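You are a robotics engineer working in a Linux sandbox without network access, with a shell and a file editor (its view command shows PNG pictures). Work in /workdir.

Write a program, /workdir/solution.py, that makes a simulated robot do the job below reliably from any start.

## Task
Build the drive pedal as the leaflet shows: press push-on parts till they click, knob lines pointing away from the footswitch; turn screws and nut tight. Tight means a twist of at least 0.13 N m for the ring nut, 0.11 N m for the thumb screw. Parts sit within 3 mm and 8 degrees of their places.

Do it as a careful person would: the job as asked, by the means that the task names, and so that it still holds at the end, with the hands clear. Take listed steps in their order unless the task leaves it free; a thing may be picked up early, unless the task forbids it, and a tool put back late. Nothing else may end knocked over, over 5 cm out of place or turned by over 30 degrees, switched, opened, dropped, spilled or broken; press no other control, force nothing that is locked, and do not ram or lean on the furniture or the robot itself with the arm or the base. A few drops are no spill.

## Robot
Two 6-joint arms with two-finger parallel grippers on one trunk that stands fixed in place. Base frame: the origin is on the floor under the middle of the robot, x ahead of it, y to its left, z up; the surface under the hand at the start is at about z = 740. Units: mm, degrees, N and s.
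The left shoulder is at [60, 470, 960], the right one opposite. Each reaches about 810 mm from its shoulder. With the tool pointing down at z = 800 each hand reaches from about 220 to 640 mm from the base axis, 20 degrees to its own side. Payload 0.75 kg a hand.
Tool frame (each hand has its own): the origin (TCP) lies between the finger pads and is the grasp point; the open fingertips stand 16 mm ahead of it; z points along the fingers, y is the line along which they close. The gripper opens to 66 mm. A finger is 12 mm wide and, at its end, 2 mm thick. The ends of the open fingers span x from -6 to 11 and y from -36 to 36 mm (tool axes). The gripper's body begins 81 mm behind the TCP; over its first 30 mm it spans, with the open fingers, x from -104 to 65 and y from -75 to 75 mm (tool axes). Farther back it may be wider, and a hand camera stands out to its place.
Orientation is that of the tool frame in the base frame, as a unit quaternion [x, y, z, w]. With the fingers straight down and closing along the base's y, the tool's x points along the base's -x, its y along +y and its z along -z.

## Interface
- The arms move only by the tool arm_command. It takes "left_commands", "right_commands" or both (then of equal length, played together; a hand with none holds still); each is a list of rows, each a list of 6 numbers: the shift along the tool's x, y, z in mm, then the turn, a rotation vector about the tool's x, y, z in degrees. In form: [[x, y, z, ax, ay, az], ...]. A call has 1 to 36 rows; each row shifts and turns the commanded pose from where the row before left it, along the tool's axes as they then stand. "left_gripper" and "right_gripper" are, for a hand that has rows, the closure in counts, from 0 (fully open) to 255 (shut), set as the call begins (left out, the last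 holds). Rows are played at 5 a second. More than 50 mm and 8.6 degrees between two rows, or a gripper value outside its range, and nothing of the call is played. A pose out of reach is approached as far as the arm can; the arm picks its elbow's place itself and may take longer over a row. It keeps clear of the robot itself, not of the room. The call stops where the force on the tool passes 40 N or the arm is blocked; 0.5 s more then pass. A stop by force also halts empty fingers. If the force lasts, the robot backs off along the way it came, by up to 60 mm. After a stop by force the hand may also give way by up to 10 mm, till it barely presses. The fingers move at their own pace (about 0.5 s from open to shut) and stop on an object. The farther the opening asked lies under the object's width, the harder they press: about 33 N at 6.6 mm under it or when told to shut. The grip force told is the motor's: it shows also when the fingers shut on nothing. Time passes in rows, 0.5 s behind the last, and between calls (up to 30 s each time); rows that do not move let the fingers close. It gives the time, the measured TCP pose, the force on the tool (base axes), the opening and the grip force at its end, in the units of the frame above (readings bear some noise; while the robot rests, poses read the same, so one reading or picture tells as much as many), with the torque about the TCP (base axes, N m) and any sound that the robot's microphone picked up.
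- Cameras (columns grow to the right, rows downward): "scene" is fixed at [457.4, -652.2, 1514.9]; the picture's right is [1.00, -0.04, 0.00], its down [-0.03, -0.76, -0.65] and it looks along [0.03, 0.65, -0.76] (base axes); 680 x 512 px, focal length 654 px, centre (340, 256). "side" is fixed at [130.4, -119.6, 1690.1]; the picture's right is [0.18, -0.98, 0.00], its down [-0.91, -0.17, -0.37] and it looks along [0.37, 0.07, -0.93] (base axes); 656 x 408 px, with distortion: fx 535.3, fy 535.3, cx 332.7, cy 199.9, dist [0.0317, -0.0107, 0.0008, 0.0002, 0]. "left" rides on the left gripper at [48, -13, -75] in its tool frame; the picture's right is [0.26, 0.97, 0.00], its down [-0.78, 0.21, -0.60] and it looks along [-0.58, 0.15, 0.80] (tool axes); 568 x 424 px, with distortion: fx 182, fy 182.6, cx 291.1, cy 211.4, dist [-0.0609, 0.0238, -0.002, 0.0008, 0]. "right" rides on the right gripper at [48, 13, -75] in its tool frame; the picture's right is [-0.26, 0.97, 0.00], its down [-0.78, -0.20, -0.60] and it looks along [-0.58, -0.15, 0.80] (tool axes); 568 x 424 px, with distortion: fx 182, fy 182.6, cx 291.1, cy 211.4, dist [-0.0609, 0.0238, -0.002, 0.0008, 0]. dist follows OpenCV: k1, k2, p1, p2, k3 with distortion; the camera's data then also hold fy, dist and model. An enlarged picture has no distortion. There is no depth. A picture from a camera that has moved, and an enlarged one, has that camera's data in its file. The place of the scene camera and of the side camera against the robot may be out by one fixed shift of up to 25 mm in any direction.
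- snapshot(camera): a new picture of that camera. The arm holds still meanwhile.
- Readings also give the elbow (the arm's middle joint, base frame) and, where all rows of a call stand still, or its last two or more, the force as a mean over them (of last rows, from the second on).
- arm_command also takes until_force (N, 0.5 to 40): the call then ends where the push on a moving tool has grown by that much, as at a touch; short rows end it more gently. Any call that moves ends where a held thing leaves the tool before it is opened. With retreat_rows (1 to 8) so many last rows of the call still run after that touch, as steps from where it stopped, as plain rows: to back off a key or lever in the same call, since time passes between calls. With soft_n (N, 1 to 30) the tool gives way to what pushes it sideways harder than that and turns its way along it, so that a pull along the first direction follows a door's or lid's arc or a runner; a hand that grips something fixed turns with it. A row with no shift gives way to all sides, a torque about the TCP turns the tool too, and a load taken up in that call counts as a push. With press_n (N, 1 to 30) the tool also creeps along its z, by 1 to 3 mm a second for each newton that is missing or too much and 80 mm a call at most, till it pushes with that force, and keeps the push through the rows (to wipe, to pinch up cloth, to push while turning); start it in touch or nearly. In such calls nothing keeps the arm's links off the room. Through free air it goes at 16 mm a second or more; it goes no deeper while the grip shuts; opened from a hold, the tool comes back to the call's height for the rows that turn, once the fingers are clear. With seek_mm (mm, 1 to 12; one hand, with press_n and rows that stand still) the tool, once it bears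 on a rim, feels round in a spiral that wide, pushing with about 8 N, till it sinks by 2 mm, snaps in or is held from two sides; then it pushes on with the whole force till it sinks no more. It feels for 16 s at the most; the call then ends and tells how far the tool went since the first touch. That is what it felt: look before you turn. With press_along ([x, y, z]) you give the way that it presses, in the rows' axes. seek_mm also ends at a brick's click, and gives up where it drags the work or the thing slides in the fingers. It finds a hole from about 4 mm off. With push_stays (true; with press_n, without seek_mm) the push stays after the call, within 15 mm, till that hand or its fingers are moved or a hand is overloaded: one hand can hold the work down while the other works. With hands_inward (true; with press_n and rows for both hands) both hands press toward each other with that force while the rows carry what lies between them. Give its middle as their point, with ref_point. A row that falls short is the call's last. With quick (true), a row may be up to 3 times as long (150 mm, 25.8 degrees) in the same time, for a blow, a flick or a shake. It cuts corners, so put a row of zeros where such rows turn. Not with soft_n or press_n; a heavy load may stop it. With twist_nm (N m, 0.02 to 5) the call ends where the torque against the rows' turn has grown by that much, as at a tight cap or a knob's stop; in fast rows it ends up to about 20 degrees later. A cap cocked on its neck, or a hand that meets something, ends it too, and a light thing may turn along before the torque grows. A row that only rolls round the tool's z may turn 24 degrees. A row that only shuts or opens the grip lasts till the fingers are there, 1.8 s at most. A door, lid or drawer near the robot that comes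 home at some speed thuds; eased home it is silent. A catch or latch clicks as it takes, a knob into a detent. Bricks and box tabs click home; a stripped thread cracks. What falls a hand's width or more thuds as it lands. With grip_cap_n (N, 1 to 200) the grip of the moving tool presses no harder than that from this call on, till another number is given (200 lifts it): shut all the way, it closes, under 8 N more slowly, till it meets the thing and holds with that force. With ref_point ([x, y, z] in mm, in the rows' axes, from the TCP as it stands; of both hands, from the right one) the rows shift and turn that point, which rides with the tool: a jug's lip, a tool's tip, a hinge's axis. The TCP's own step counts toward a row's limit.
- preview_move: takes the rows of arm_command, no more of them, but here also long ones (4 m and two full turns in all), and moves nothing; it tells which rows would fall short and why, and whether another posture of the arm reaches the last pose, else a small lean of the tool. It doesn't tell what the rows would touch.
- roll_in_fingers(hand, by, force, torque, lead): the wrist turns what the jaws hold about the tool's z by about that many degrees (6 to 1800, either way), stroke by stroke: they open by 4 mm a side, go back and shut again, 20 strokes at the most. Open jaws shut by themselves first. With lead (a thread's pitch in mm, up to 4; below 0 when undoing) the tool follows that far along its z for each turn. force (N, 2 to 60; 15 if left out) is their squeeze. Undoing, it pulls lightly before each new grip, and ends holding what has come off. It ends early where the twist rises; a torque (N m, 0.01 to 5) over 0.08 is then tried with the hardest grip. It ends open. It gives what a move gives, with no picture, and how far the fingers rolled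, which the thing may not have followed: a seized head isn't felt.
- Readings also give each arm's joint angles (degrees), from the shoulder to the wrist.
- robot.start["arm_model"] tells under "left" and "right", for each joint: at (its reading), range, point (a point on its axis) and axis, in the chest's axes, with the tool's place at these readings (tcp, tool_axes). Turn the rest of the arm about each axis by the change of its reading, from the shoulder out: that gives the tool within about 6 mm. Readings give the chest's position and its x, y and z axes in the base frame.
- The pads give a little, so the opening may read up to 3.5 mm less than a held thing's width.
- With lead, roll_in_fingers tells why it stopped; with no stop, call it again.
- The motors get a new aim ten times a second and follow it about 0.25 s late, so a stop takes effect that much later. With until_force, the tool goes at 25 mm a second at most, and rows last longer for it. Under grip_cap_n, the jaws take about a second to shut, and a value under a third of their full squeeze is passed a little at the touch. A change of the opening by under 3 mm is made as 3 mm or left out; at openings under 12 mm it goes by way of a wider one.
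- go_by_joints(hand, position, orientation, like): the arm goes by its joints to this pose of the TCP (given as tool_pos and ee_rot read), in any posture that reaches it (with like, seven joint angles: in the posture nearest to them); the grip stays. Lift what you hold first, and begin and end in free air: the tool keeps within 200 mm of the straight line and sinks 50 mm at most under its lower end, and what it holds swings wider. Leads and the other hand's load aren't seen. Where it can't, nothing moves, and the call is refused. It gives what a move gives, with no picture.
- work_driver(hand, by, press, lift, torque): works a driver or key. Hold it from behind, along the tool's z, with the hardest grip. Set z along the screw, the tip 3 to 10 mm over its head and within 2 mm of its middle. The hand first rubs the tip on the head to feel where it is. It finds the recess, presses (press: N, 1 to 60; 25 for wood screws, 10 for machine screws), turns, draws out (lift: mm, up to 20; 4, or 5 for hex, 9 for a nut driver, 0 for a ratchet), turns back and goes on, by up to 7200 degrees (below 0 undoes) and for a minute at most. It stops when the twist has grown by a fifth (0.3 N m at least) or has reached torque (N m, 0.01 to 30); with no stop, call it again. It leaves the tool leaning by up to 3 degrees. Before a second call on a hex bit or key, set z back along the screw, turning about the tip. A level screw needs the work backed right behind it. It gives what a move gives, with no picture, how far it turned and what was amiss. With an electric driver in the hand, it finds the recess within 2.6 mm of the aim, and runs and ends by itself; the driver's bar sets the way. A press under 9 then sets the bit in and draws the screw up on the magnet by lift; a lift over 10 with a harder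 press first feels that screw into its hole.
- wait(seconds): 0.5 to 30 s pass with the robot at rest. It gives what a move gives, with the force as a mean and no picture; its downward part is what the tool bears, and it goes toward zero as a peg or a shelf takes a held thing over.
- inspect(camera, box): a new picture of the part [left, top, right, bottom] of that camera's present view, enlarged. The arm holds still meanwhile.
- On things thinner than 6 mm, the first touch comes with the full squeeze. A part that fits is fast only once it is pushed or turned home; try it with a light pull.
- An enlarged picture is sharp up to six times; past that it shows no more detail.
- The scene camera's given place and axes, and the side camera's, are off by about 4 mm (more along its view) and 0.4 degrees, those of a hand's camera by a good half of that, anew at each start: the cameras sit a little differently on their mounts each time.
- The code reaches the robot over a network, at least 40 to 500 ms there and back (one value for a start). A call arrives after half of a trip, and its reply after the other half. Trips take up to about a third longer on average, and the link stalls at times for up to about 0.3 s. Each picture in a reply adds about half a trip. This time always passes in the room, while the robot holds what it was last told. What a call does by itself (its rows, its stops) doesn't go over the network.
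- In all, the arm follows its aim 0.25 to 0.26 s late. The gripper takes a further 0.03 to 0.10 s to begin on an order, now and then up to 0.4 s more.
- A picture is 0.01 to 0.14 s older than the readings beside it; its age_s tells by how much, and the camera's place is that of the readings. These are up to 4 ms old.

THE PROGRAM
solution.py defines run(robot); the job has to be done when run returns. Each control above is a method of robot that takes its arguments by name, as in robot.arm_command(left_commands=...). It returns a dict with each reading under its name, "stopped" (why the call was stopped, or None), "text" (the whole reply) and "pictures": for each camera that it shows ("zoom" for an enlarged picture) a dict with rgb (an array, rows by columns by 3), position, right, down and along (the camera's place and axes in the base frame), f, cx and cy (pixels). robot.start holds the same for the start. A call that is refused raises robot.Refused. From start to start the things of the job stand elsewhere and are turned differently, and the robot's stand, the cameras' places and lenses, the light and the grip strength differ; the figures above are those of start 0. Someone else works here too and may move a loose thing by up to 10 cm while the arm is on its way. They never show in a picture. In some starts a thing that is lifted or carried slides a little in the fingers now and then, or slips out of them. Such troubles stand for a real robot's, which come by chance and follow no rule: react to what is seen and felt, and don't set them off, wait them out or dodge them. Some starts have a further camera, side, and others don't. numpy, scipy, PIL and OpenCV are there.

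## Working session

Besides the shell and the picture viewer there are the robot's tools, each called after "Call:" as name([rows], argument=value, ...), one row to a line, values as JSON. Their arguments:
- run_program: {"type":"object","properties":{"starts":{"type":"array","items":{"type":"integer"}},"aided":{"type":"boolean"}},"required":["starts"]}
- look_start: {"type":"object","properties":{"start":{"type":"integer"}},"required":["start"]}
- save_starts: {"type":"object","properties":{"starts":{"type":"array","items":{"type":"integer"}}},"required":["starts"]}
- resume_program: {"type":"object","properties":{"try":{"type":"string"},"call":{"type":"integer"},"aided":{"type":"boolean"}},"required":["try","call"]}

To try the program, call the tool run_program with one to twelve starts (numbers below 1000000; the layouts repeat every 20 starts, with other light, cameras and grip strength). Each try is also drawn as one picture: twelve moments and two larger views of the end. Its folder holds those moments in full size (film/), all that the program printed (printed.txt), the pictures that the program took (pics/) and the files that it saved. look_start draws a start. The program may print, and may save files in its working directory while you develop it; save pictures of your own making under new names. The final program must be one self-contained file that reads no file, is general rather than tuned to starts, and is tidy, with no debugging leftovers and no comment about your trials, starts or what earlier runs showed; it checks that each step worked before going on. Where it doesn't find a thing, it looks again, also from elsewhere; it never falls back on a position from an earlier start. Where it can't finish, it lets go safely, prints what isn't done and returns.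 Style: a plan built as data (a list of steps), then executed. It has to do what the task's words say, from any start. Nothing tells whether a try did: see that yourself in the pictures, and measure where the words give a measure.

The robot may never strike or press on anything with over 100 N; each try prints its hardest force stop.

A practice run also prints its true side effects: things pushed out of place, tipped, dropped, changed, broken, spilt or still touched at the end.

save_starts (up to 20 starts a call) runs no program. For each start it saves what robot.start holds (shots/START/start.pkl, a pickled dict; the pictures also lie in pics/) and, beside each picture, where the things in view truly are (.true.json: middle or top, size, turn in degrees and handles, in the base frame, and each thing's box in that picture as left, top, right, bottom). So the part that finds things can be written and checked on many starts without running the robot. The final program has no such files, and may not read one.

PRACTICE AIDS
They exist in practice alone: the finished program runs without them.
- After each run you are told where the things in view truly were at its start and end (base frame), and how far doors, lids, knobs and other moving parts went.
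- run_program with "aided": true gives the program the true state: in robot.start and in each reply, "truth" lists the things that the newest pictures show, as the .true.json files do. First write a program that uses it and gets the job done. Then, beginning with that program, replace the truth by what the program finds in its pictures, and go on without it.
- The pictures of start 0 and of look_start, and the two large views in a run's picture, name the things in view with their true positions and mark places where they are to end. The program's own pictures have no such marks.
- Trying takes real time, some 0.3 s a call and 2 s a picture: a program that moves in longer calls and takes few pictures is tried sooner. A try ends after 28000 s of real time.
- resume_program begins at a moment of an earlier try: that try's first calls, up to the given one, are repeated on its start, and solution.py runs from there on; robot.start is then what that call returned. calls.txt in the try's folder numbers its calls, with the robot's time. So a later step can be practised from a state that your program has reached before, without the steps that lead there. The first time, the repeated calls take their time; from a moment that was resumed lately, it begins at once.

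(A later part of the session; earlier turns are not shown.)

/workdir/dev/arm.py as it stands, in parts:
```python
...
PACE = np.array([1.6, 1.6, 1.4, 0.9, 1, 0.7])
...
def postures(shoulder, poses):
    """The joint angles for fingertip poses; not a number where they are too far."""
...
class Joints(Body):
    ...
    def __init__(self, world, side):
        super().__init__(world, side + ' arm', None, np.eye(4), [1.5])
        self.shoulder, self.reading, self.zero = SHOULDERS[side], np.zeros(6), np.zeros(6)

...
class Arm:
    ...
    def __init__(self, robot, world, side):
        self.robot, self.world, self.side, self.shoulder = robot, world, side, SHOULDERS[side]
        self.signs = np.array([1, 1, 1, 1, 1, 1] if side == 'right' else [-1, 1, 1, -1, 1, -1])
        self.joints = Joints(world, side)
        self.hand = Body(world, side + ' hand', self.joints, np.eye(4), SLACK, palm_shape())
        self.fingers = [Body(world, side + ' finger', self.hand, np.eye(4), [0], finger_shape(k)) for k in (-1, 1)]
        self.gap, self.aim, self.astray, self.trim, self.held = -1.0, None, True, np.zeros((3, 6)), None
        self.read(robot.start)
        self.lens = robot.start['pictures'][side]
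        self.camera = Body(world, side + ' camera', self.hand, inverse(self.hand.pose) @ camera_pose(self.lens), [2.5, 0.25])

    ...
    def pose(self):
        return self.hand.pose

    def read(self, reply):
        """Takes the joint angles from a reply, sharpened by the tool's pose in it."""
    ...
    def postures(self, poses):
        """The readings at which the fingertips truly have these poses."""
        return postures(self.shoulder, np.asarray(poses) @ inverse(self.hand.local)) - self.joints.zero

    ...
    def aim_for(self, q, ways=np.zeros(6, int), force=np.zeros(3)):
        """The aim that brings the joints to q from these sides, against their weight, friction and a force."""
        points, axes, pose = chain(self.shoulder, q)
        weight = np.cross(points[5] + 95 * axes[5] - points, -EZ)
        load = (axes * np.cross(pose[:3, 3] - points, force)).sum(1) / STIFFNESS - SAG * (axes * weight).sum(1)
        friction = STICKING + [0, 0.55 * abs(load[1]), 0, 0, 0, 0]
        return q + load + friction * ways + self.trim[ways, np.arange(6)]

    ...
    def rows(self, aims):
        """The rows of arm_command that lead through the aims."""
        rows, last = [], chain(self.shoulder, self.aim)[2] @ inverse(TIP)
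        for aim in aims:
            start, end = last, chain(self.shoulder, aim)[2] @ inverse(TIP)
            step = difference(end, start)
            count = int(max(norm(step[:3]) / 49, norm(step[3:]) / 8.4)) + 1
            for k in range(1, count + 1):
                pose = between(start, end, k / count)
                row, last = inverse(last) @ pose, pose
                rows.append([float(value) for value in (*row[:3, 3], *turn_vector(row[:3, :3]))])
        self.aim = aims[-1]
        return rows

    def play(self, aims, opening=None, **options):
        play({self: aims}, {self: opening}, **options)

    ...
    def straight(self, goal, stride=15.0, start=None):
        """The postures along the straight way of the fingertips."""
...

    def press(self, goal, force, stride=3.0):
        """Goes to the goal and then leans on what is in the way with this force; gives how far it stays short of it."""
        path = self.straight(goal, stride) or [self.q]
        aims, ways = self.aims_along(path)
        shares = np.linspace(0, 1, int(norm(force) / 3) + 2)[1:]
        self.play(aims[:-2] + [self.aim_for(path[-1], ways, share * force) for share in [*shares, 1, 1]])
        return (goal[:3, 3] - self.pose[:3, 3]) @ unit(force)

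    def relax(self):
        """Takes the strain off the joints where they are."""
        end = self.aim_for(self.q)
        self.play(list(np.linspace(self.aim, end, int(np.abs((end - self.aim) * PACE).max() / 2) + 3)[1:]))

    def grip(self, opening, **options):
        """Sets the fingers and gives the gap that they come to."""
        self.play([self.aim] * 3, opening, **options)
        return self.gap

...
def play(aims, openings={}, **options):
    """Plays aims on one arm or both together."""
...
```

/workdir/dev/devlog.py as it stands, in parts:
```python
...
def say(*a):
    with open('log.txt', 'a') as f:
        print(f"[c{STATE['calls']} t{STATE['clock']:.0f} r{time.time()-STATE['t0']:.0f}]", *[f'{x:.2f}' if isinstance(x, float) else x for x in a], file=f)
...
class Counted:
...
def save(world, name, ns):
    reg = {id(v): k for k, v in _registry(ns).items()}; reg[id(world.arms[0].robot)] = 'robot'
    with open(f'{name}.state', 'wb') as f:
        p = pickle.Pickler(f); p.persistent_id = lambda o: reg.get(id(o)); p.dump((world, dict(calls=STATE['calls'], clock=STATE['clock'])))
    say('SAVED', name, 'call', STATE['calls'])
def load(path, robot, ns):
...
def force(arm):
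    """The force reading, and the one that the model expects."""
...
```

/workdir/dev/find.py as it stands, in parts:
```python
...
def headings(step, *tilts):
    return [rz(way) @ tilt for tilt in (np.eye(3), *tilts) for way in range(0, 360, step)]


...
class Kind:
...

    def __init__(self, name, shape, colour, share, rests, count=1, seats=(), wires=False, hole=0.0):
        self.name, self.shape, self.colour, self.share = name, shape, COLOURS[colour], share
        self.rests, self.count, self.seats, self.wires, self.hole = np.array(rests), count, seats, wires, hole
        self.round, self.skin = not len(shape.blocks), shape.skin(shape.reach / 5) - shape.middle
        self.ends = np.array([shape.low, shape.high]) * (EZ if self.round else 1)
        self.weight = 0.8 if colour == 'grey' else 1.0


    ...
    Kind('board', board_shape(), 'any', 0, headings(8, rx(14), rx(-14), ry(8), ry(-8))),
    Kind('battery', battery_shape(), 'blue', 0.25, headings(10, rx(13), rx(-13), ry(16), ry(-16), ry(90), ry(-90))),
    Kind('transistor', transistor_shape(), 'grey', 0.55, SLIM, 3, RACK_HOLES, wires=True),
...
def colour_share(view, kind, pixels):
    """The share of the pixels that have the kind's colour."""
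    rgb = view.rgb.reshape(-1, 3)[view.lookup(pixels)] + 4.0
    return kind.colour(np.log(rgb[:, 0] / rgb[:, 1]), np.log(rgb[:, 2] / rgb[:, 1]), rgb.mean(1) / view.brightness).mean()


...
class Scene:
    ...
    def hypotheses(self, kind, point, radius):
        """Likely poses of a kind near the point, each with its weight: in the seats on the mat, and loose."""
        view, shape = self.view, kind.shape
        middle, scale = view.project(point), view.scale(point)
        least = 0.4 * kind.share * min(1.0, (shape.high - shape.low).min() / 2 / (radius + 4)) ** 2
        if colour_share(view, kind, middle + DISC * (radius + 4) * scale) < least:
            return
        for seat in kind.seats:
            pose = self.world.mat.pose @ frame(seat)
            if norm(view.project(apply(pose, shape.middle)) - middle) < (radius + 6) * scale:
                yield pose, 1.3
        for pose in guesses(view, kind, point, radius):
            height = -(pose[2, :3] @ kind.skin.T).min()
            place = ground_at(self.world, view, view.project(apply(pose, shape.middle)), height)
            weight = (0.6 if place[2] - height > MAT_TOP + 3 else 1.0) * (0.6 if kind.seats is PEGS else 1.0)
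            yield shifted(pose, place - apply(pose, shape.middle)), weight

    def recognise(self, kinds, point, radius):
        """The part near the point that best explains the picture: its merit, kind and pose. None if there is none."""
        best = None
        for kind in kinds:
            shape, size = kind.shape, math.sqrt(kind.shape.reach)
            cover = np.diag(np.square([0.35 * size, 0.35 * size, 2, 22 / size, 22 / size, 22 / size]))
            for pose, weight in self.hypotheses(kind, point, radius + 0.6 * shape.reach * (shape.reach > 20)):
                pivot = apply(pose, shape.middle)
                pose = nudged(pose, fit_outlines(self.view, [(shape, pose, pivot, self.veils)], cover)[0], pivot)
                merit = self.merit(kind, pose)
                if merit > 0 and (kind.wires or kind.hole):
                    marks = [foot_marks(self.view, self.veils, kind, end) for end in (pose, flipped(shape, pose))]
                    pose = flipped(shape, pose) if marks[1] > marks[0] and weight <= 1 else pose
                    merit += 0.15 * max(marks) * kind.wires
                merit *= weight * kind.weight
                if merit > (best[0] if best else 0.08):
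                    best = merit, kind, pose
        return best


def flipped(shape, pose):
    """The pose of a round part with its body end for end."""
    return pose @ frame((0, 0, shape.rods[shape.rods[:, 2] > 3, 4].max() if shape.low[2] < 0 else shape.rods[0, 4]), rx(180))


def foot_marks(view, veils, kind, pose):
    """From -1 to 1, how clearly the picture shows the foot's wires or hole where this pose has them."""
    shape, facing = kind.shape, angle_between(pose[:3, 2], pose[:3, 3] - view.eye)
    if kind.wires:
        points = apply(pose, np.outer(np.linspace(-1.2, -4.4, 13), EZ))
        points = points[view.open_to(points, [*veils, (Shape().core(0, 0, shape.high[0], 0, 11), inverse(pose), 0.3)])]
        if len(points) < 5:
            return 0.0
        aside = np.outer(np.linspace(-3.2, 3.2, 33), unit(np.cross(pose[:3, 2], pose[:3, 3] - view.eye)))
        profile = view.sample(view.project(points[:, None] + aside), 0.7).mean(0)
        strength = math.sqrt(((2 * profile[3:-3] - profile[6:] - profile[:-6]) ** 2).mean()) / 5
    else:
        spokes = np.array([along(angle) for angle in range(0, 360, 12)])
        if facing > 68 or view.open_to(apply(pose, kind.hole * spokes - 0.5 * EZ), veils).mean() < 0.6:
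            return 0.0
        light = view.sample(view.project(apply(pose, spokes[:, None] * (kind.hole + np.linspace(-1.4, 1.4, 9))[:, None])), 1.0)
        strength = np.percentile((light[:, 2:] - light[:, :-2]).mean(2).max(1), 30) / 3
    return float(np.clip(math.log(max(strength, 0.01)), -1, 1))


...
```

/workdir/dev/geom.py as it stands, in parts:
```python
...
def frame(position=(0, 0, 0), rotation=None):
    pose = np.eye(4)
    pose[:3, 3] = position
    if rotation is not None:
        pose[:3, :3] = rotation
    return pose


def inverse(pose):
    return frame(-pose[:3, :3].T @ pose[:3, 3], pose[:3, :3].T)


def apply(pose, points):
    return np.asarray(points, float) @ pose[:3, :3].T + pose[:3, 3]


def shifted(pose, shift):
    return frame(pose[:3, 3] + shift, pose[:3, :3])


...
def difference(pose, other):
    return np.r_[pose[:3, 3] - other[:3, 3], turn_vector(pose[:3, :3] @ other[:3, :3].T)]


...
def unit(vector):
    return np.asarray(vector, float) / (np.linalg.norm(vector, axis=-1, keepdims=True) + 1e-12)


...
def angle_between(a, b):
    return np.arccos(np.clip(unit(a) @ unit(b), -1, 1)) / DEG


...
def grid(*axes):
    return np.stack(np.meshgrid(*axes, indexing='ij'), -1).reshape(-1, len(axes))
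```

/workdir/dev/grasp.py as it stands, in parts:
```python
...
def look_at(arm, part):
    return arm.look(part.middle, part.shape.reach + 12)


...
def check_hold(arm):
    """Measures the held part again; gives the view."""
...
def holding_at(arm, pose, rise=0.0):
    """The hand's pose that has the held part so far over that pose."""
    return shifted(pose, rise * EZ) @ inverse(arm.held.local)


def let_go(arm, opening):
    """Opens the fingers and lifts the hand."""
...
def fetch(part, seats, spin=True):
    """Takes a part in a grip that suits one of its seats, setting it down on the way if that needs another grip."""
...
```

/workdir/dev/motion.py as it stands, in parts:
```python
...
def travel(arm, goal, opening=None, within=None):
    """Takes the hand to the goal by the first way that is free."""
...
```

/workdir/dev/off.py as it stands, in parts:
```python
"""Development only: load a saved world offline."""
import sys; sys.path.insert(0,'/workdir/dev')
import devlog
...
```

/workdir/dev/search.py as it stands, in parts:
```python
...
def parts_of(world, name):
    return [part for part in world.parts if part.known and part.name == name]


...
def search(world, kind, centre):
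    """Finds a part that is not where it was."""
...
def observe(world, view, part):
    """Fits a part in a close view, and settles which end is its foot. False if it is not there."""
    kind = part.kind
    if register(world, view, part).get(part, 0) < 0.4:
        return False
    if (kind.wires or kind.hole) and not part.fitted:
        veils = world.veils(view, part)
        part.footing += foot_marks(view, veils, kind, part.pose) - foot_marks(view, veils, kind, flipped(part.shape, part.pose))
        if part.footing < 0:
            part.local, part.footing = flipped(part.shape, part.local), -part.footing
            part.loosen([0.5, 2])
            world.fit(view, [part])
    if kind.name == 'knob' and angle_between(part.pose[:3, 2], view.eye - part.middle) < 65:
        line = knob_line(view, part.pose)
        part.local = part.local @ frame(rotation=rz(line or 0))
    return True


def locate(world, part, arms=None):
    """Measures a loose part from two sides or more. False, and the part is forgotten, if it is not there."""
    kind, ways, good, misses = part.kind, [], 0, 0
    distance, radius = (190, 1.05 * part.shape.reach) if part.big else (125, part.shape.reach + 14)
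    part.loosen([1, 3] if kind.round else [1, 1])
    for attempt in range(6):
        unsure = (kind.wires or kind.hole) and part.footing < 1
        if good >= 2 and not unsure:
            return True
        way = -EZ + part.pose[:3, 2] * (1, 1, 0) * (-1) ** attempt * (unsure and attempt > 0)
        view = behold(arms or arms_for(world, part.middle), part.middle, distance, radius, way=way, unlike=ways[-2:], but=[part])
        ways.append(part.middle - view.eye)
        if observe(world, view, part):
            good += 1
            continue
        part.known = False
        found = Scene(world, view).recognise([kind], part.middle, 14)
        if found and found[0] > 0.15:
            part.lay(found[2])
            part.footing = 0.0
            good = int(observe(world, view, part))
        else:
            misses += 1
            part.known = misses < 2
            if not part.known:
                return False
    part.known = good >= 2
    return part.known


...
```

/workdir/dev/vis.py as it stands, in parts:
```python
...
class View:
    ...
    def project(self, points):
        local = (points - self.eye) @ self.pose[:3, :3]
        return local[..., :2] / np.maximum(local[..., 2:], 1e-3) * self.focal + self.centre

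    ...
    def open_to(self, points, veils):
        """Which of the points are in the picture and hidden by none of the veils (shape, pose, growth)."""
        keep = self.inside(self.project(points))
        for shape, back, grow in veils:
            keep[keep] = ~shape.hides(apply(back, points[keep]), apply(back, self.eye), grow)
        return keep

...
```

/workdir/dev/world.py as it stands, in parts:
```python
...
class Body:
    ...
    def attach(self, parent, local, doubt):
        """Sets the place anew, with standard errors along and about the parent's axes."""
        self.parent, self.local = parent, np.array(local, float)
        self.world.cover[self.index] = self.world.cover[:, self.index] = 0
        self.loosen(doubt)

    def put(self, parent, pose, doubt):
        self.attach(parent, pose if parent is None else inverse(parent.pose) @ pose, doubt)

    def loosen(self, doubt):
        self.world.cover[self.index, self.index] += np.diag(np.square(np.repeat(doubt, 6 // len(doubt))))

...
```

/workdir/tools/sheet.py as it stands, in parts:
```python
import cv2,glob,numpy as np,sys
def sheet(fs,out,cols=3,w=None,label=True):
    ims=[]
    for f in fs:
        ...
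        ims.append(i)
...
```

```bash
cd /workdir; cat > dev/build.py <<'E'
from mat import *  # DEV


# ---------------------------------------------------------------- fitting the parts

def line_up(arm, base, seat, rise):
    """Brings the held part to rest so far over its seat, as seen from close by."""
    foot = apply(arm.held.local, (0, 0, min(arm.held.shape.low[2], 0)))
    for _ in range(2):
        check_hold(arm)
        arm.go(holding_at(arm, base.pose @ seat, rise), 5, within=0.45, pivot=foot)
        say('lined up', difference(arm.held.pose, shifted(base.pose @ seat, rise * EZ)))  # DEV
E
cat > solution.py <<'E'
import sys; sys.path.insert(0,'/workdir/dev')
import build as M, devlog
from build import *
def run(robot):
    w=devlog.load('/workdir/runs/027_start0/near.state',devlog.Counted(robot),vars(M))
    for name,seat,entry in (('battery',frame((-63,0,7)),13),('board',frame((15,0,13)),8)):
        part,move=fetch(parts_of(w,name)[0],[w.plate.pose@seat])
        arm=move.arm; base=w.plate
        travel(arm,holding_at(arm,base.pose@seat,entry+14))
        line_up(arm,base,seat,entry+2)
        devlog.save(w,'over_'+name,vars(M))
        for f in (2,6):
            say('short',f,arm.press(holding_at(arm,base.pose@seat,0),-f*EZ),difference(part.pose,base.pose@seat),devlog.force(arm))
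        check_hold(arm)
        say('down',difference(part.pose,base.pose@seat))
        arm.relax()
        let_go(arm,move.grip.width+2*move.last_play)
        observe(w,look_at(arm,part),part)
        say('end',difference(part.pose,base.pose@seat))
        part.put(base,part.pose,[.3,.3]); part.fitted=True
        devlog.save(w,name,vars(M))
E
```

```text
(no output)
```

Call:
resume_program(try="027_start0", call=239)

```text
start 0: the program ran to its end; ended at 804 s after 60 calls; force stops 0; side effects: none; picture: runs/031_start0/film.png
truly, at the start (base frame, mm): block battery middle [395.0, 115.0, 753.0], turned -48.0 degrees; circuit board middle [530.0, 126.0, 781.0], turned -90.0 degrees; pedal shell middle [530.0, 40.0, 766.0], turned -90.0 degrees; nylon washer middle [545.0, -150.0, 758.0], turned -90.0 degrees; transistor middle [543.0, -234.0, 753.0], turned -134.0 degrees; transistor middle [674.0, -281.0, 745.0], turned -11.0 degrees; transistor middle [559.0, -126.0, 753.0], turned 75.0 degrees; blue capacitor middle [533.0, -165.0, 754.0], turned -156.0 degrees; yellow capacitor middle [615.0, -282.0, 766.0], turned -90.0 degrees; red lamp middle [585.0, -308.0, 753.0], turned 54.0 degrees; ring nut middle [545.0, -205.0, 761.0], turned -90.0 degrees; footswitch cap middle [402.0, -141.0, 751.0], turned 76.0 degrees; pointer knob middle [509.0, -202.0, 757.0], turned -177.0 degrees; pointer knob middle [424.0, -260.0, 757.0], turned 173.0 degrees; pointer knob middle [465.0, -331.0, 757.0], turned -53.0 degrees; thumb screw middle [587.0, -228.0, 757.0], turned 124.0 degrees
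truly, at the end (base frame, mm): block battery middle [310.0, -140.0, 765.0], turned 92.0 degrees; circuit board middle [389.0, -139.0, 786.0], turned -89.0 degrees; pedal shell middle [373.0, -39.0, 766.0], turned -89.0 degrees; nylon washer middle [391.0, -229.0, 758.0], turned -89.0 degrees; transistor middle [393.0, -310.0, 754.0], turned 46.0 degrees; transistor middle [674.0, -281.0, 745.0], turned -11.0 degrees; transistor middle [404.0, -202.0, 754.0], turned 75.0 degrees; blue capacitor middle [381.0, -243.0, 754.0], turned 25.0 degrees; yellow capacitor middle [463.0, -359.0, 766.0], turned -89.0 degrees; red lamp middle [437.0, -382.0, 753.0], turned 54.0 degrees; ring nut middle [392.0, -284.0, 761.0], turned -89.0 degrees; footswitch cap middle [331.0, -336.0, 755.0], turned -57.0 degrees; pointer knob middle [356.0, -281.0, 757.0], turned -176.0 degrees; pointer knob middle [272.0, -341.0, 757.0], turned 175.0 degrees; pointer knob middle [315.0, -411.0, 757.0], turned -51.0 degrees; thumb screw middle [435.0, -305.0, 757.0], turned 127.0 degrees
```

```bash
cd /workdir; cat runs/031_start0/log.txt | cut -c1-150 | head -70
```

```text
[c242 t683 r7] v1 r mat:0.86/0.4 battery:0.60/3.6 chi 5
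[c244 t688 r11] v2 r battery:0.69/1.4 chi 30
[c244 t688 r11] direct battery 0.15
[c247 t700 r19] v3 r mat:0.92/0.1 battery:0.63/0.7 chi 3
[c248 t703 r21] at grip battery [ 0.23 -0.25  0.41  0.14 -0.06 -0.11] cost 0.15 z [-0.   -0.17 -0.98] [-0.05 -0.15 -0.99] [-0.    0.31  7.06]
[c249 t705 r23]   new keys {'left_mean force': '[-0.28, -0.23, -0.39]', 'right_mean force': '[-0.78, -1.33, -0.28]'}
[c249 t705 r23] gap 25.00 26
[c251 t707 r26] v4 r mat:0.93/0.0 battery:0.64/1.1 chi 4
[c251 t707 r26] in hand [-0.18 -0.2   0.22 -0.49  1.91  0.07]
[c253 t714 r33] v5 r mat:0.58/0.3 plate:0.69/0.7 shell:0.81/0.6 battery:0.67/0.4 chi 9
[c253 t714 r33] in hand [ 0.05 -0.08  0.13  0.09  0.14  0.15]
[c260 t727 r44] lined up [-0.02  0.22  0.06  0.34 -0.19 -0.02]
[c261 t727 r45] v6 r mat:0.63/0.4 plate:0.52/0.3 shell:0.78/0.3 battery:0.66/0.3 chi 9
[c261 t727 r45] in hand [-0.07 -0.05  0.04  0.08 -0.11  0.12]
[c266 t737 r54] lined up [ 0.25  0.17 -0.02  0.17 -0.36  0.01]
[c266 t737 r54] SAVED over_battery call 266
[c267 t740 r58] short 2 -0.99 [ 0.64  1.51 -0.99  0.21  0.07  0.21] F [-5 -8  4] model [ -7 -11  10]
[c268 t742 r65] short 6 -0.80 [-0.   -0.67 -0.8   0.09 -0.14  0.06] F [ 5  5 -3] model [ 6  9 -3]
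[c269 t742 r66] v7 r mat:0.64/0.2 plate:0.68/0.4 battery:0.68/0.3 chi 3
[c269 t742 r66] in hand [-0.05 -0.02  0.08  0.01 -0.12  0.01]
[c269 t742 r66] down [ 0.09 -0.54 -0.94  0.22 -0.17  0.03]
[c273 t748 r74] v8 r mat:0.63/0.4 plate:0.57/0.2 battery:0.62/0.9 chi 7
[c273 t748 r74] end [ 0.54 -1.71 -0.7  -1.82 -3.35 -0.51]
[c273 t748 r74] SAVED battery call 273
[c275 t754 r79] v9 r mat:0.97/0.1 shell:0.73/0.3 board:0.62/0.3 chi 1
[c277 t758 r83] v10 r mat:0.97/0.3 shell:0.89/0.4 board:0.66/0.5 chi 4
[c277 t758 r83] direct board 1.89
[c279 t765 r88] v11 r mat:0.95/0.3 shell:0.87/0.2 board:0.62/0.5 chi 2
[c281 t770 r91] at grip board [ 0.01  0.46 -0.47  0.09 -0.37  0.24] cost 1.89 z [ 0.34  0.   -0.94] [ 0.35  0.   -0.94] [-6.63  0.   -2.76]
[c282 t772 r94] gap 49.20 50
[c284 t774 r100] v12 r mat:0.93/0.3 shell:0.84/0.3 board:0.62/0.4 chi 4
[c284 t774 r100] in hand [-0.24  0.11 -0.12  0.03  0.03  0.3 ]
[c286 t782 r108] v13 r mat:0.73/0.3 plate:0.58/0.5 shell:0.84/0.4 board:0.60/0.1 chi 7
[c286 t782 r108] in hand [ 0.04 -0.07  0.03  0.09 -0.14  0.02]
[c288 t786 r112] lined up [ 0.   -0.09  0.12 -0.03 -0.31  0.01]
[c289 t786 r113] v14 r mat:0.76/0.3 plate:0.63/0.2 shell:0.84/0.3 board:0.58/0.0 chi 8
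[c289 t786 r113] in hand [-0.01 -0.01  0.01  0.08 -0.08 -0.02]
[c292 t792 r123] lined up [ 0.17  0.01 -0.23  0.08  0.12 -0.25]
[c292 t792 r123] SAVED over_board call 292
[c293 t795 r129] short 2 1.02 [-0.45  0.04  1.02  0.08  0.01 -0.16] F [0 1 5] model [-3 -5 18]
[c294 t797 r136] short 6 0.40 [0.24 0.5  0.4  0.06 0.01 0.24] F [-3 -3  8] model [ -9 -13  18]
[c295 t797 r137] v15 r mat:0.75/0.3 plate:0.64/0.3 shell:0.85/0.2 board:0.58/0.1 chi 7
[c295 t797 r137] in hand [-0.02  0.01 -0.03 -0.02  0.1  -0.04]
[c295 t797 r137] down [ 0.16  0.32  0.52  0.05 -0.09  0.28]
[c299 t804 r149] v16 r shell:0.80/1.3 chi 49
[c299 t804 r149] end [ 0.25  0.34  0.62  0.03 -0.06  0.2 ]
[c299 t804 r149] SAVED board call 299
```

```bash
cd /workdir/runs/031_start0; python ../../tools/sheet.py 3 500 v0006.jpg v0007.jpg v0008.jpg v0014.jpg v0015.jpg v0016.jpg; ls /workdir/view | head -3; ls view 2>/dev/null
```

```text
a.png
b.png
battery.png
```

View /workdir/view/s.png

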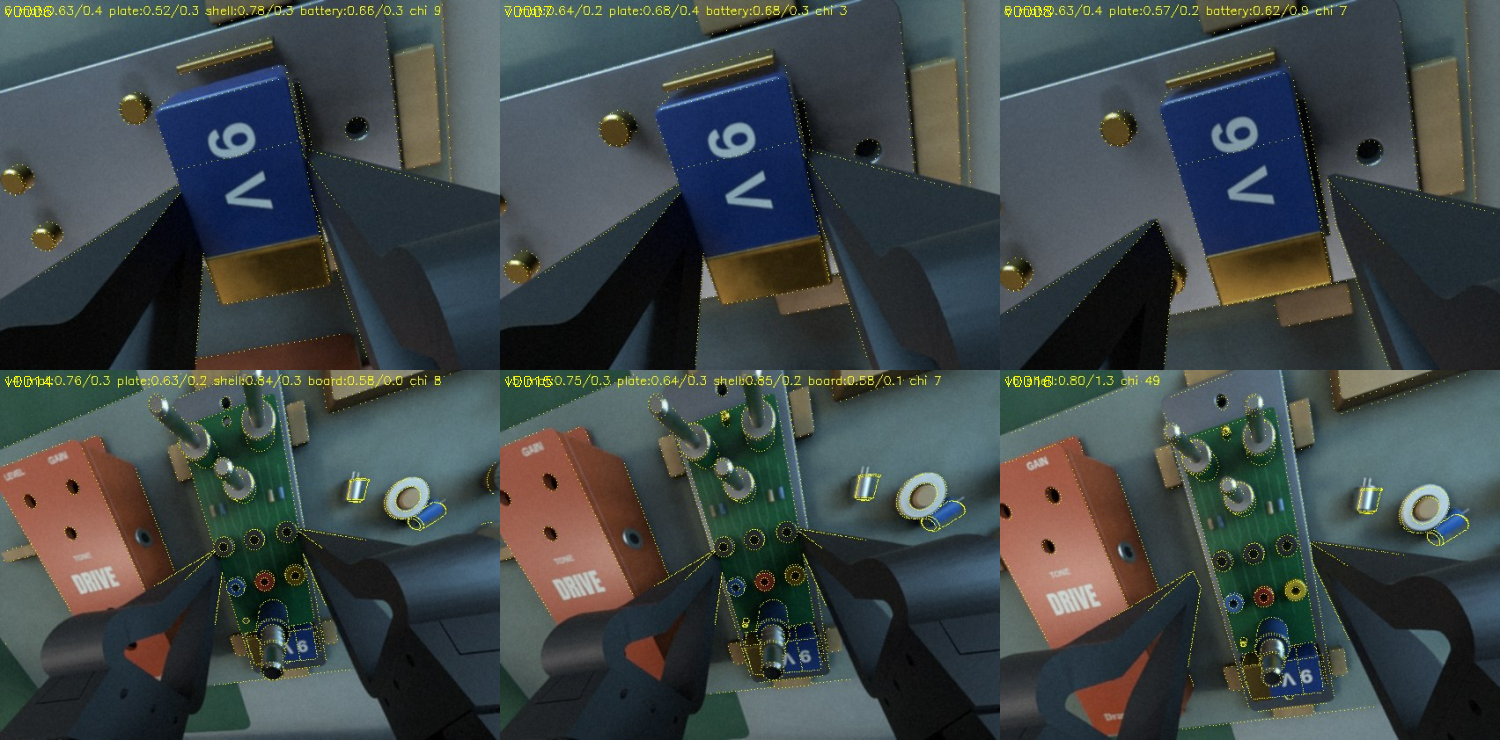

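```bash
cd /workdir; ls shots | tr '\n' ' '; ls shots/0 shots/0/pics; python - <<'E'
import json,cv2,numpy as np,glob
tiles=[]
for s in range(20):
    best=None
    for f in glob.glob(f'shots/{s}/pics/*.true.json'):
        d=json.load(open(f))
        things=d if isinstance(d,list) else d.get('things',d)
        for t in things:
            if 'battery' in str(t.get('name','')):
                b=t['box']; a=(b[2]-b[0])*(b[3]-b[1])
                if 'scene' in f: best=(a,f,b,t)
    if best is None: tiles.append(np.zeros((150,150,3),np.uint8)); continue
    im=cv2.imread(best[1].replace('.true.json','.png')); b=best[2]; cx,cy=(b[0]+b[2])//2,(b[1]+b[3])//2
    t=cv2.resize(cv2.getRectSubPix(im,(44,44),(float(cx),float(cy))),(150,150),interpolation=cv2.INTER_CUBIC)
    cv2.putText(t,str(s),(2,12),0,.45,(0,255,255),1); tiles.append(t)
    if s<2: print(best[3])
cv2.imwrite('view/s.png',np.vstack([np.hstack(tiles[i:i+7]+[np.zeros((150,150,3),np.uint8)]*(7-len(tiles[i:i+7]))) for i in (0,7,14)]))
E
```

```text
0 1 10 11 12 13 14 15 16 17 18 19 2 3 4 5 6 7 8 9 shots/0:
pics
start.pkl

shots/0/pics:
000_left.json
000_left.png
000_left.true.json
000_right.json
000_right.png
000_right.true.json
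000_scene.json
000_scene.png
000_scene.true.json
000_side.json
000_side.png
000_side.true.json
{'name': 'block battery', 'centre': [395.0, 115.0, 753.0], 'size': [48.0, 26.0, 17.0], 'yaw': -48.0, 'tilt': 12, 'foot_top_z': [740.0, 767.0], 'box': [266, 180, 297, 207]}Traceback (most recent call last):
  File "<stdin>", line 10, in <module>
KeyError: 'box'
```

View /workdir/view/s.png

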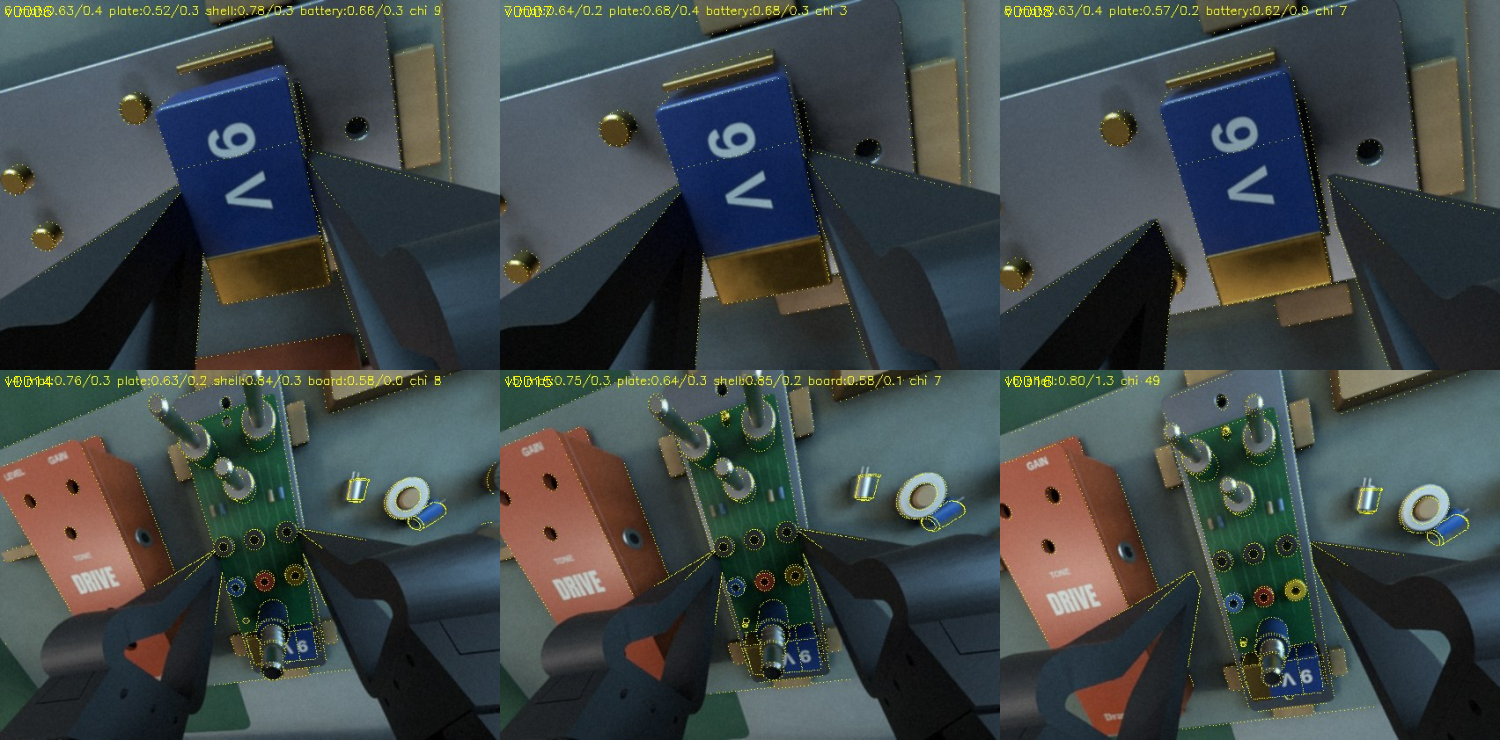

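```bash
cd /workdir; python - <<'E'
import json,glob,collections
T=collections.defaultdict(list)
for s in range(20):
    seen={}
    for f in sorted(glob.glob(f'shots/{s}/pics/*.true.json')):
        d=json.load(open(f)); things=d if isinstance(d,list) else d.get('things',d)
        for t in things: seen[(t['name'],tuple(t.get('centre',())))]=t
    for t in seen.values():
        if any(k in t['name'] for k in ('battery','board','shell','washer','nut','footswitch','knob')): T[t['name']].append(f"{s}:{t.get('tilt',0)}" if t.get('tilt',0)>4 else '')
for k,v in T.items(): print(k,len(v),' '.join(x for x in v if x))
E
```

```text
block battery 20 0:12 1:27 3:40 8:13 9:14 12:21 13:17 17:12
circuit board 20 3:7 4:6 6:6 7:15 9:10 13:10 15:5 18:7
pedal shell 20 
nylon washer 20 
ring nut 20 
footswitch cap 20 0:90 2:180 6:38 8:40
pointer knob 60 6:90 11:90 13:90
```

```bash
cd /workdir; python - <<'E'
p='dev/find.py'; s=open(p).read()
s=s.replace("def __init__(self, name, shape, colour, share, rests, count=1, seats=(), wires=False, hole=0.0):","def __init__(self, name, shape, colour, share, rests, count=1, seats=(), wires=False, hole=0.0, band=False):")
s=s.replace("""        self.weight = 0.8 if colour == 'grey' else 1.0
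""","""        self.weight, self.marked = 0.8 if colour == 'grey' else 1.0, wires or hole > 0 or band
""")
s=s.replace("headings(10, rx(13), rx(-13), ry(16), ry(-16), ry(90), ry(-90))),","headings(10, rx(13), rx(-13), ry(16), ry(-16), ry(36), ry(-36)), band=True),")
s=s.replace("if merit > 0 and (kind.wires or kind.hole):","if merit > 0 and kind.marked:")
s=s.replace('''    """The pose of a round part with its body end for end."""
''','''    """The pose of a part with its body end for end."""
    if len(shape.blocks):
        return pose @ frame((*(shape.blocks[0, :2] + shape.blocks[0, 3:5]), 0), rz(180))
''')
s=s.replace('''    """From -1 to 1, how clearly the picture shows the foot's wires or hole where this pose has them."""
    shape, facing = kind.shape, angle_between(pose[:3, 2], pose[:3, 3] - view.eye)
''','''    """From -1 to 1, how clearly the picture shows the foot's wires, hole or copper band where this pose has them."""
    shape, facing = kind.shape, angle_between(pose[:3, 2], pose[:3, 3] - view.eye)
    if not kind.round:
        points = apply(pose, grid(range(-9, 10, 3), (-19, -16, -13), [17.1]))
        points = points[view.open_to(points, veils)]
        return 1 - 2 * colour_share(view, kind, view.project(points)) if len(points) > 5 else 0.0
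''')
s=s.replace('''            yield shifted(pose, place - apply(pose, shape.middle)), weight
''','''            pose = shifted(pose, place - apply(pose, shape.middle))
            yield pose, weight
            if kind.name == 'shell':
                yield flipped(shape, pose), weight
''')
open(p,'w').write(s)
p='dev/search.py'; s=open(p).read()
s=s.replace("if (kind.wires or kind.hole) and not part.fitted:","if kind.marked and not part.fitted:").replace("unsure = (kind.wires or kind.hole) and part.footing < 1","unsure = kind.marked and part.footing < 1")
open(p,'w').write(s)

p='dev/arm.py'; s=open(p).read()
a=s.index('    def press(self'); b=s.index('    def relax')
s=s[:a]+'''    def press(self, goal, force, stride=3.0):
        """Goes to the goal and leans on what is in the way with this force; gives how far it stays short of the goal."""
        before, end = self.postures([shifted(goal, -unit(force)), goal])
        ways = np.where(np.abs(end - before) > 0.01, np.sign(end - before), 0).astype(int)
        aims = [self.aim] if self.pressing else [self.aim_for(q, ways) for q in (self.q, *self.straight(goal, stride))]
        last = self.aim_for(end, ways, force)
        self.play(aims + list(np.linspace(aims[-1], last, int(np.abs((last - aims[-1]) * PACE).max() / 0.8) + 2)[1:]) + [last] * 2)
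        self.pressing = True
        return (goal[:3, 3] - self.pose[:3, 3]) @ unit(force)

'''+s[b:]
s=s.replace("        self.aim = aims[-1]\n        return rows","        self.aim, self.pressing = aims[-1], False\n        return rows")
s=s.replace("self.gap, self.aim, self.astray, self.trim, self.held = -1.0, None, True, np.zeros((3, 6)), None","self.gap, self.aim, self.trim, self.held = -1.0, None, np.zeros((3, 6)), None\n        self.astray, self.pressing = True, False")
open(p,'w').write(s)
p='dev/build.py'; s=open(p).read()
s+='''

def shaken(arm):
    """Allows for what a push may have shifted."""
    arm.hand.loosen([0.3, 0.08])
    arm.world.mat.loosen([0.8, 0.8, 0, 0, 0, 0.2])
    arm.world.plate.loosen([0.4, 0.4, 0, 0, 0, 0.2])
'''
open(p,'w').write(s)
E
cat > solution.py <<'E'
import sys; sys.path.insert(0,'/workdir/dev')
import build as M, devlog
from build import *
def run(robot):
    w=devlog.load('/workdir/runs/031_start0/board.state',devlog.Counted(robot),vars(M))
    base=parts_of(w,'board')[0]; shaken(w.arms[1]); base.attach(w.plate,frame((15,0,13)),[.3,.3,.2,.2,.2,.3])
    for name,seat in (('yellow capacitor',frame((-26,-18,7))),('transistor',frame((-1,18,7)))):
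        part,move=fetch(parts_of(w,name)[1 if name=='transistor' else 0],[base.pose@seat])
        arm=move.arm; seat=inverse(base.pose)@move.end; seat[:3,3]=(-26,-18,7) if name[0]=='y' else (-1,18,7)
        travel(arm,holding_at(arm,base.pose@seat,19))
        line_up(arm,base,seat,6.5)
        devlog.save(w,'over_'+name[:3],vars(M))
        goal=holding_at(arm,base.pose@seat,0)
        for f in (1,4,8,12,16,20):
            sh=arm.press(goal,-f*EZ)
            say('short',f,sh,difference(part.pose,base.pose@seat),devlog.force(arm))
            if f==4 and sh>3.5: break
        shaken(arm)
        check_hold(arm)
        say('down',difference(part.pose,base.pose@seat))
        arm.relax()
        let_go(arm,move.grip.width+2*move.last_play)
        shaken(arm)
        observe(w,look_at(arm,part),part)
        say('end',difference(part.pose,base.pose@seat))
        part.put(base,part.pose,[.3,.3]); part.fitted=True
        devlog.save(w,name[:3],vars(M))
E
```

```text
(no output)
```

Call:
resume_program(try="031_start0", call=299)

```text
start 0: the program crashed; ended at 1274 s after 208 calls; force stops 0; side effects: none; picture: runs/032_start0/film.png
truly, at the start (base frame, mm): block battery middle [395.0, 115.0, 753.0], turned -48.0 degrees; circuit board middle [530.0, 126.0, 781.0], turned -90.0 degrees; pedal shell middle [530.0, 40.0, 766.0], turned -90.0 degrees; nylon washer middle [545.0, -150.0, 758.0], turned -90.0 degrees; transistor middle [543.0, -234.0, 753.0], turned -134.0 degrees; transistor middle [674.0, -281.0, 745.0], turned -11.0 degrees; transistor middle [559.0, -126.0, 753.0], turned 75.0 degrees; blue capacitor middle [533.0, -165.0, 754.0], turned -156.0 degrees; yellow capacitor middle [615.0, -282.0, 766.0], turned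 -90.0 degrees; red lamp middle [585.0, -308.0, 753.0], turned 54.0 degrees; ring nut middle [545.0, -205.0, 761.0], turned -90.0 degrees; footswitch cap middle [402.0, -141.0, 751.0], turned 76.0 degrees; pointer knob middle [509.0, -202.0, 757.0], turned -177.0 degrees; pointer knob middle [424.0, -260.0, 757.0], turned 173.0 degrees; pointer knob middle [465.0, -331.0, 757.0], turned -53.0 degrees; thumb screw middle [587.0, -228.0, 757.0], turned 124.0 degrees
truly, at the end (base frame, mm): block battery middle [294.0, -268.0, 757.0], turned 65.0 degrees; circuit board middle [358.0, 53.0, 781.0], turned -86.0 degrees; pedal shell middle [373.0, -39.0, 766.0], turned -89.0 degrees; nylon washer middle [391.0, -229.0, 758.0], turned -89.0 degrees; transistor middle [393.0, -310.0, 754.0], turned 46.0 degrees; transistor middle [674.0, -281.0, 745.0], turned -11.0 degrees; transistor middle [404.0, -202.0, 754.0], turned 75.0 degrees; blue capacitor middle [381.0, -243.0, 754.0], turned 25.0 degrees; yellow capacitor middle [463.0, -359.0, 766.0], turned -89.0 degrees; red lamp middle [438.0, -382.0, 753.0], turned 54.0 degrees; ring nut middle [392.0, -284.0, 761.0], turned -89.0 degrees; footswitch cap middle [331.0, -336.0, 755.0], turned -57.0 degrees; pointer knob middle [356.0, -281.0, 757.0], turned -176.0 degrees; pointer knob middle [272.0, -341.0, 757.0], turned 175.0 degrees; pointer knob middle [315.0, -411.0, 757.0], turned -51.0 degrees; thumb screw middle [435.0, -305.0, 757.0], turned 127.0 degrees
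Traceback (most recent call last):
  File "solution.py", line 8, in run
    part,move=fetch(parts_of(w,name)[1 if name=='transistor' else 0],[base.pose@seat])
              ~~~~~^^^^^^^^^^^^^^^^^^^^^^^^^^^^^^^^^^^^^^^^^^^^^^^^^^^^^^^^^^^^^^^^^^^
  File "/workdir/dev/grasp.py", line 256, in fetch
    part = pin_down(part)
  File "/workdir/dev/grasp.py", line 248, in pin_down
    search(world, part.kind, part.middle)
    ~~~~~~^^^^^^^^^^^^^^^^^^^^^^^^^^^^^^^
  File "/workdir/dev/search.py", line 192, in search
    survey(world, [kind], [point for point in points if 240 < point[0] < 740 and -500 < point[1] < 300])
    ~~~~~~^^^^^^^^^^^^^^^^^^^^^^^^^^^^^^^^^^^^^^^^^^^^^^^^^^^^^^^^^^^^^^^^^^^^^^^^^^^^^^^^^^^^^^^^^^^^^^
  File "/workdir/dev/search.py", line 183, in survey
    raise Trouble(f'a {missing(world, kinds)[0].name} is not to be seen')
arm.Trouble: a yellow capacitor is not to be seen
```

```bash
cd /workdir; cat runs/032_start0/log.txt | cut -c1-150 | head -80
```

```text
[c301 t808 r90] v1 r mat:0.86/0.5 chi 1
[c303 t813 r94] v2 r mat:0.54/0.9 yellow capacitor:0.73/3.2 chi 4
[c304 t816 r96]   new keys {'right hand out of reach, approached as far as the arm can': "row 5 (row 5: the arm would meet the robot's body; short by 
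[c305 t816 r96] v3 r mat:0.54/0.9 yellow capacitor:0.73/3.2 chi 4
[c307 t818 r99] v4 r mat:0.54/0.9 yellow capacitor:0.73/3.2 chi 4
[c309 t819 r101] v5 r mat:0.54/0.9 yellow capacitor:0.73/3.2 chi 4
[c311 t821 r103] v6 r mat:0.54/0.9 yellow capacitor:0.73/3.2 chi 4
[c313 t822 r105] v7 r plate:0.75/0.8 chi 1
[c315 t824 r107] v8 r mat:0.61/0.7 chi 1
[c317 t827 r110] v9 r mat:0.61/0.7 chi 1
[c319 t829 r113] v10 r mat:0.61/0.7 chi 1
[c322 t834 r119] v11 r mat:0.61/0.7 chi 1
[c325 t838 r122] v12 r mat:0.61/0.7 chi 1
[c328 t841 r125] v13 r mat:0.61/0.7 chi 1
[c331 t844 r128] v14 r board:0.09/2.1 chi 5
[c334 t847 r131] v15 r mat:0.66/0.4 plate:0.50/1.2 shell:0.69/1.2 chi 8
[c337 t854 r139] v16 r mat:0.63/0.1 plate:0.59/1.0 chi 4
[c340 t861 r149] v17 r mat:0.74/1.2 chi 3
[c342 t864 r152] v18 r mat:0.68/0.9 chi 2
[c344 t866 r155] v19 r mat:0.68/0.9 chi 2
[c346 t868 r158] v20 r mat:0.68/0.9 chi 2
[c348 t871 r161] v21 r mat:0.68/0.9 chi 2
[c350 t875 r167] v22 r mat:0.68/0.9 chi 2
[c352 t877 r171] v23 r board:0.01/0.1 chi 0
[c355 t880 r174] v24 r board:0.01/0.1 chi 0
[c357 t883 r177] v25 r mat:0.61/0.7 chi 3
[c359 t886 r181] v26 r mat:0.90/0.8 plate:0.77/1.1 shell:0.82/0.7 chi 12
[c361 t892 r190] v27 r plate:0.75/1.8 chi 1
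[c363 t896 r196] v28 r mat:0.90/0.8 plate:0.69/1.1 shell:0.83/0.5 chi 7
[c365 t901 r203] v29 r mat:0.89/0.7 plate:0.68/1.2 shell:0.81/0.5 chi 10
[c367 t904 r208] v30 r plate:0.88/0.6 shell:0.48/1.4 chi 25
[c369 t908 r214] v31 r mat:0.87/1.1 plate:0.68/0.9 chi 8
[c371 t912 r219] v32 r mat:0.87/1.1 plate:0.68/0.9 chi 8
[c373 t915 r223] v33 r mat:0.62/0.3 chi 3
[c375 t919 r229] v34 r mat:0.65/0.5 chi 2
[c378 t924 r234] v35 r mat:0.19/1.6 chi 3
[c380 t930 r245] v36 r mat:0.69/1.8 chi 5
[c382 t935 r251] v37 r mat:0.69/1.8 chi 5
[c385 t939 r256] v38 r mat:0.69/1.8 chi 5
[c388 t943 r260] v39 r mat:0.69/1.8 chi 5
[c390 t946 r263] v40 r mat:0.72/0.6 chi 2
[c392 t948 r266] v41 r mat:0.71/1.0 chi 7
[c395 t957 r276] v42 r mat:0.77/1.5 plate:0.84/1.6 chi 13
[c398 t967 r289] v43 r mat:0.87/1.1 plate:0.86/2.3 shell:0.89/1.4 chi 6
[c401 t976 r301] v44 r mat:0.65/1.7 plate:0.68/4.6 shell:0.81/1.9 chi 35
[c404 t984 r313] v45 r mat:0.54/2.3 plate:0.69/2.6 shell:0.76/2.2 chi 20
[c407 t990 r321] v46 r mat:0.54/2.3 plate:0.69/2.6 shell:0.76/2.2 chi 20
[c410 t1000 r329] v47 r mat:0.54/2.3 plate:0.69/2.6 shell:0.76/2.2 chi 20
[c413 t1006 r334] v48 r mat:0.55/1.1 chi 2
[c416 t1017 r346] v49 r mat:0.72/0.5 plate:0.90/1.0 shell:0.74/0.6 chi 1
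[c419 t1032 r366] v50 r mat:0.83/3.2 shell:0.74/2.9 chi 18
[c422 t1044 r383] v51 r mat:0.88/1.6 chi 6
[c425 t1052 r391] v52 r mat:0.79/0.8 plate:0.67/3.1 chi 2
[c428 t1062 r405] v53 r mat:0.65/3.2 plate:0.65/3.2 chi 33
[c433 t1085 r426] v54 l mat:0.65/3.2 plate:0.65/3.2 chi 33
[c437 t1093 r432] v55 l mat:0.65/3.2 plate:0.65/3.2 chi 33
[c441 t1101 r440] v56 l mat:0.65/3.2 plate:0.65/3.2 chi 33
[c445 t1108 r447] v57 l mat:0.64/0.7 chi 3
[c449 t1115 r454] v58 l mat:0.97/0.0 chi 0
[c453 t1123 r460] v59 l mat:0.06/0.6 chi 1
[c457 t1133 r477] v60 l mat:0.06/0.6 chi 1
[c461 t1150 r523] v61 r mat:0.06/0.6 chi 1
[c465 t1158 r530] v62 l mat:0.06/0.6 chi 1
[c469 t1166 r539] v63 l mat:0.30/0.9 chi 3
[c473 t1178 r556] v64 l mat:0.08/0.7 chi 3
[c477 t1190 r571] v65 l mat:0.12/2.0 chi 8
[c481 t1203 r587] v66 l shell:0.79/0.3 chi 1
[c485 t1211 r594] v67 l mat:0.14/0.7 chi 2
[c489 t1220 r608] v68 l mat:0.14/0.7 chi 2
[c493 t1238 r655] v69 l mat:0.14/0.7 chi 2
[c497 t1247 r665] v70 l shell:0.86/0.7 chi 3
[c501 t1255 r674] v71 l shell:0.86/0.7 chi 3
[c506 t1270 r686] v72 r shell:0.86/0.7 chi 3
[c507 t1274 r689]   ! arm_command stopped in row 8 (right hand): the arm was blocked; the commanded pose is now the measured one []
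[c507 t1274 r689]   new keys {'stopped in row 8 (right hand)': 'the arm was blocked; the commanded pose is now the measured one', 'stops so far': '1'}
```

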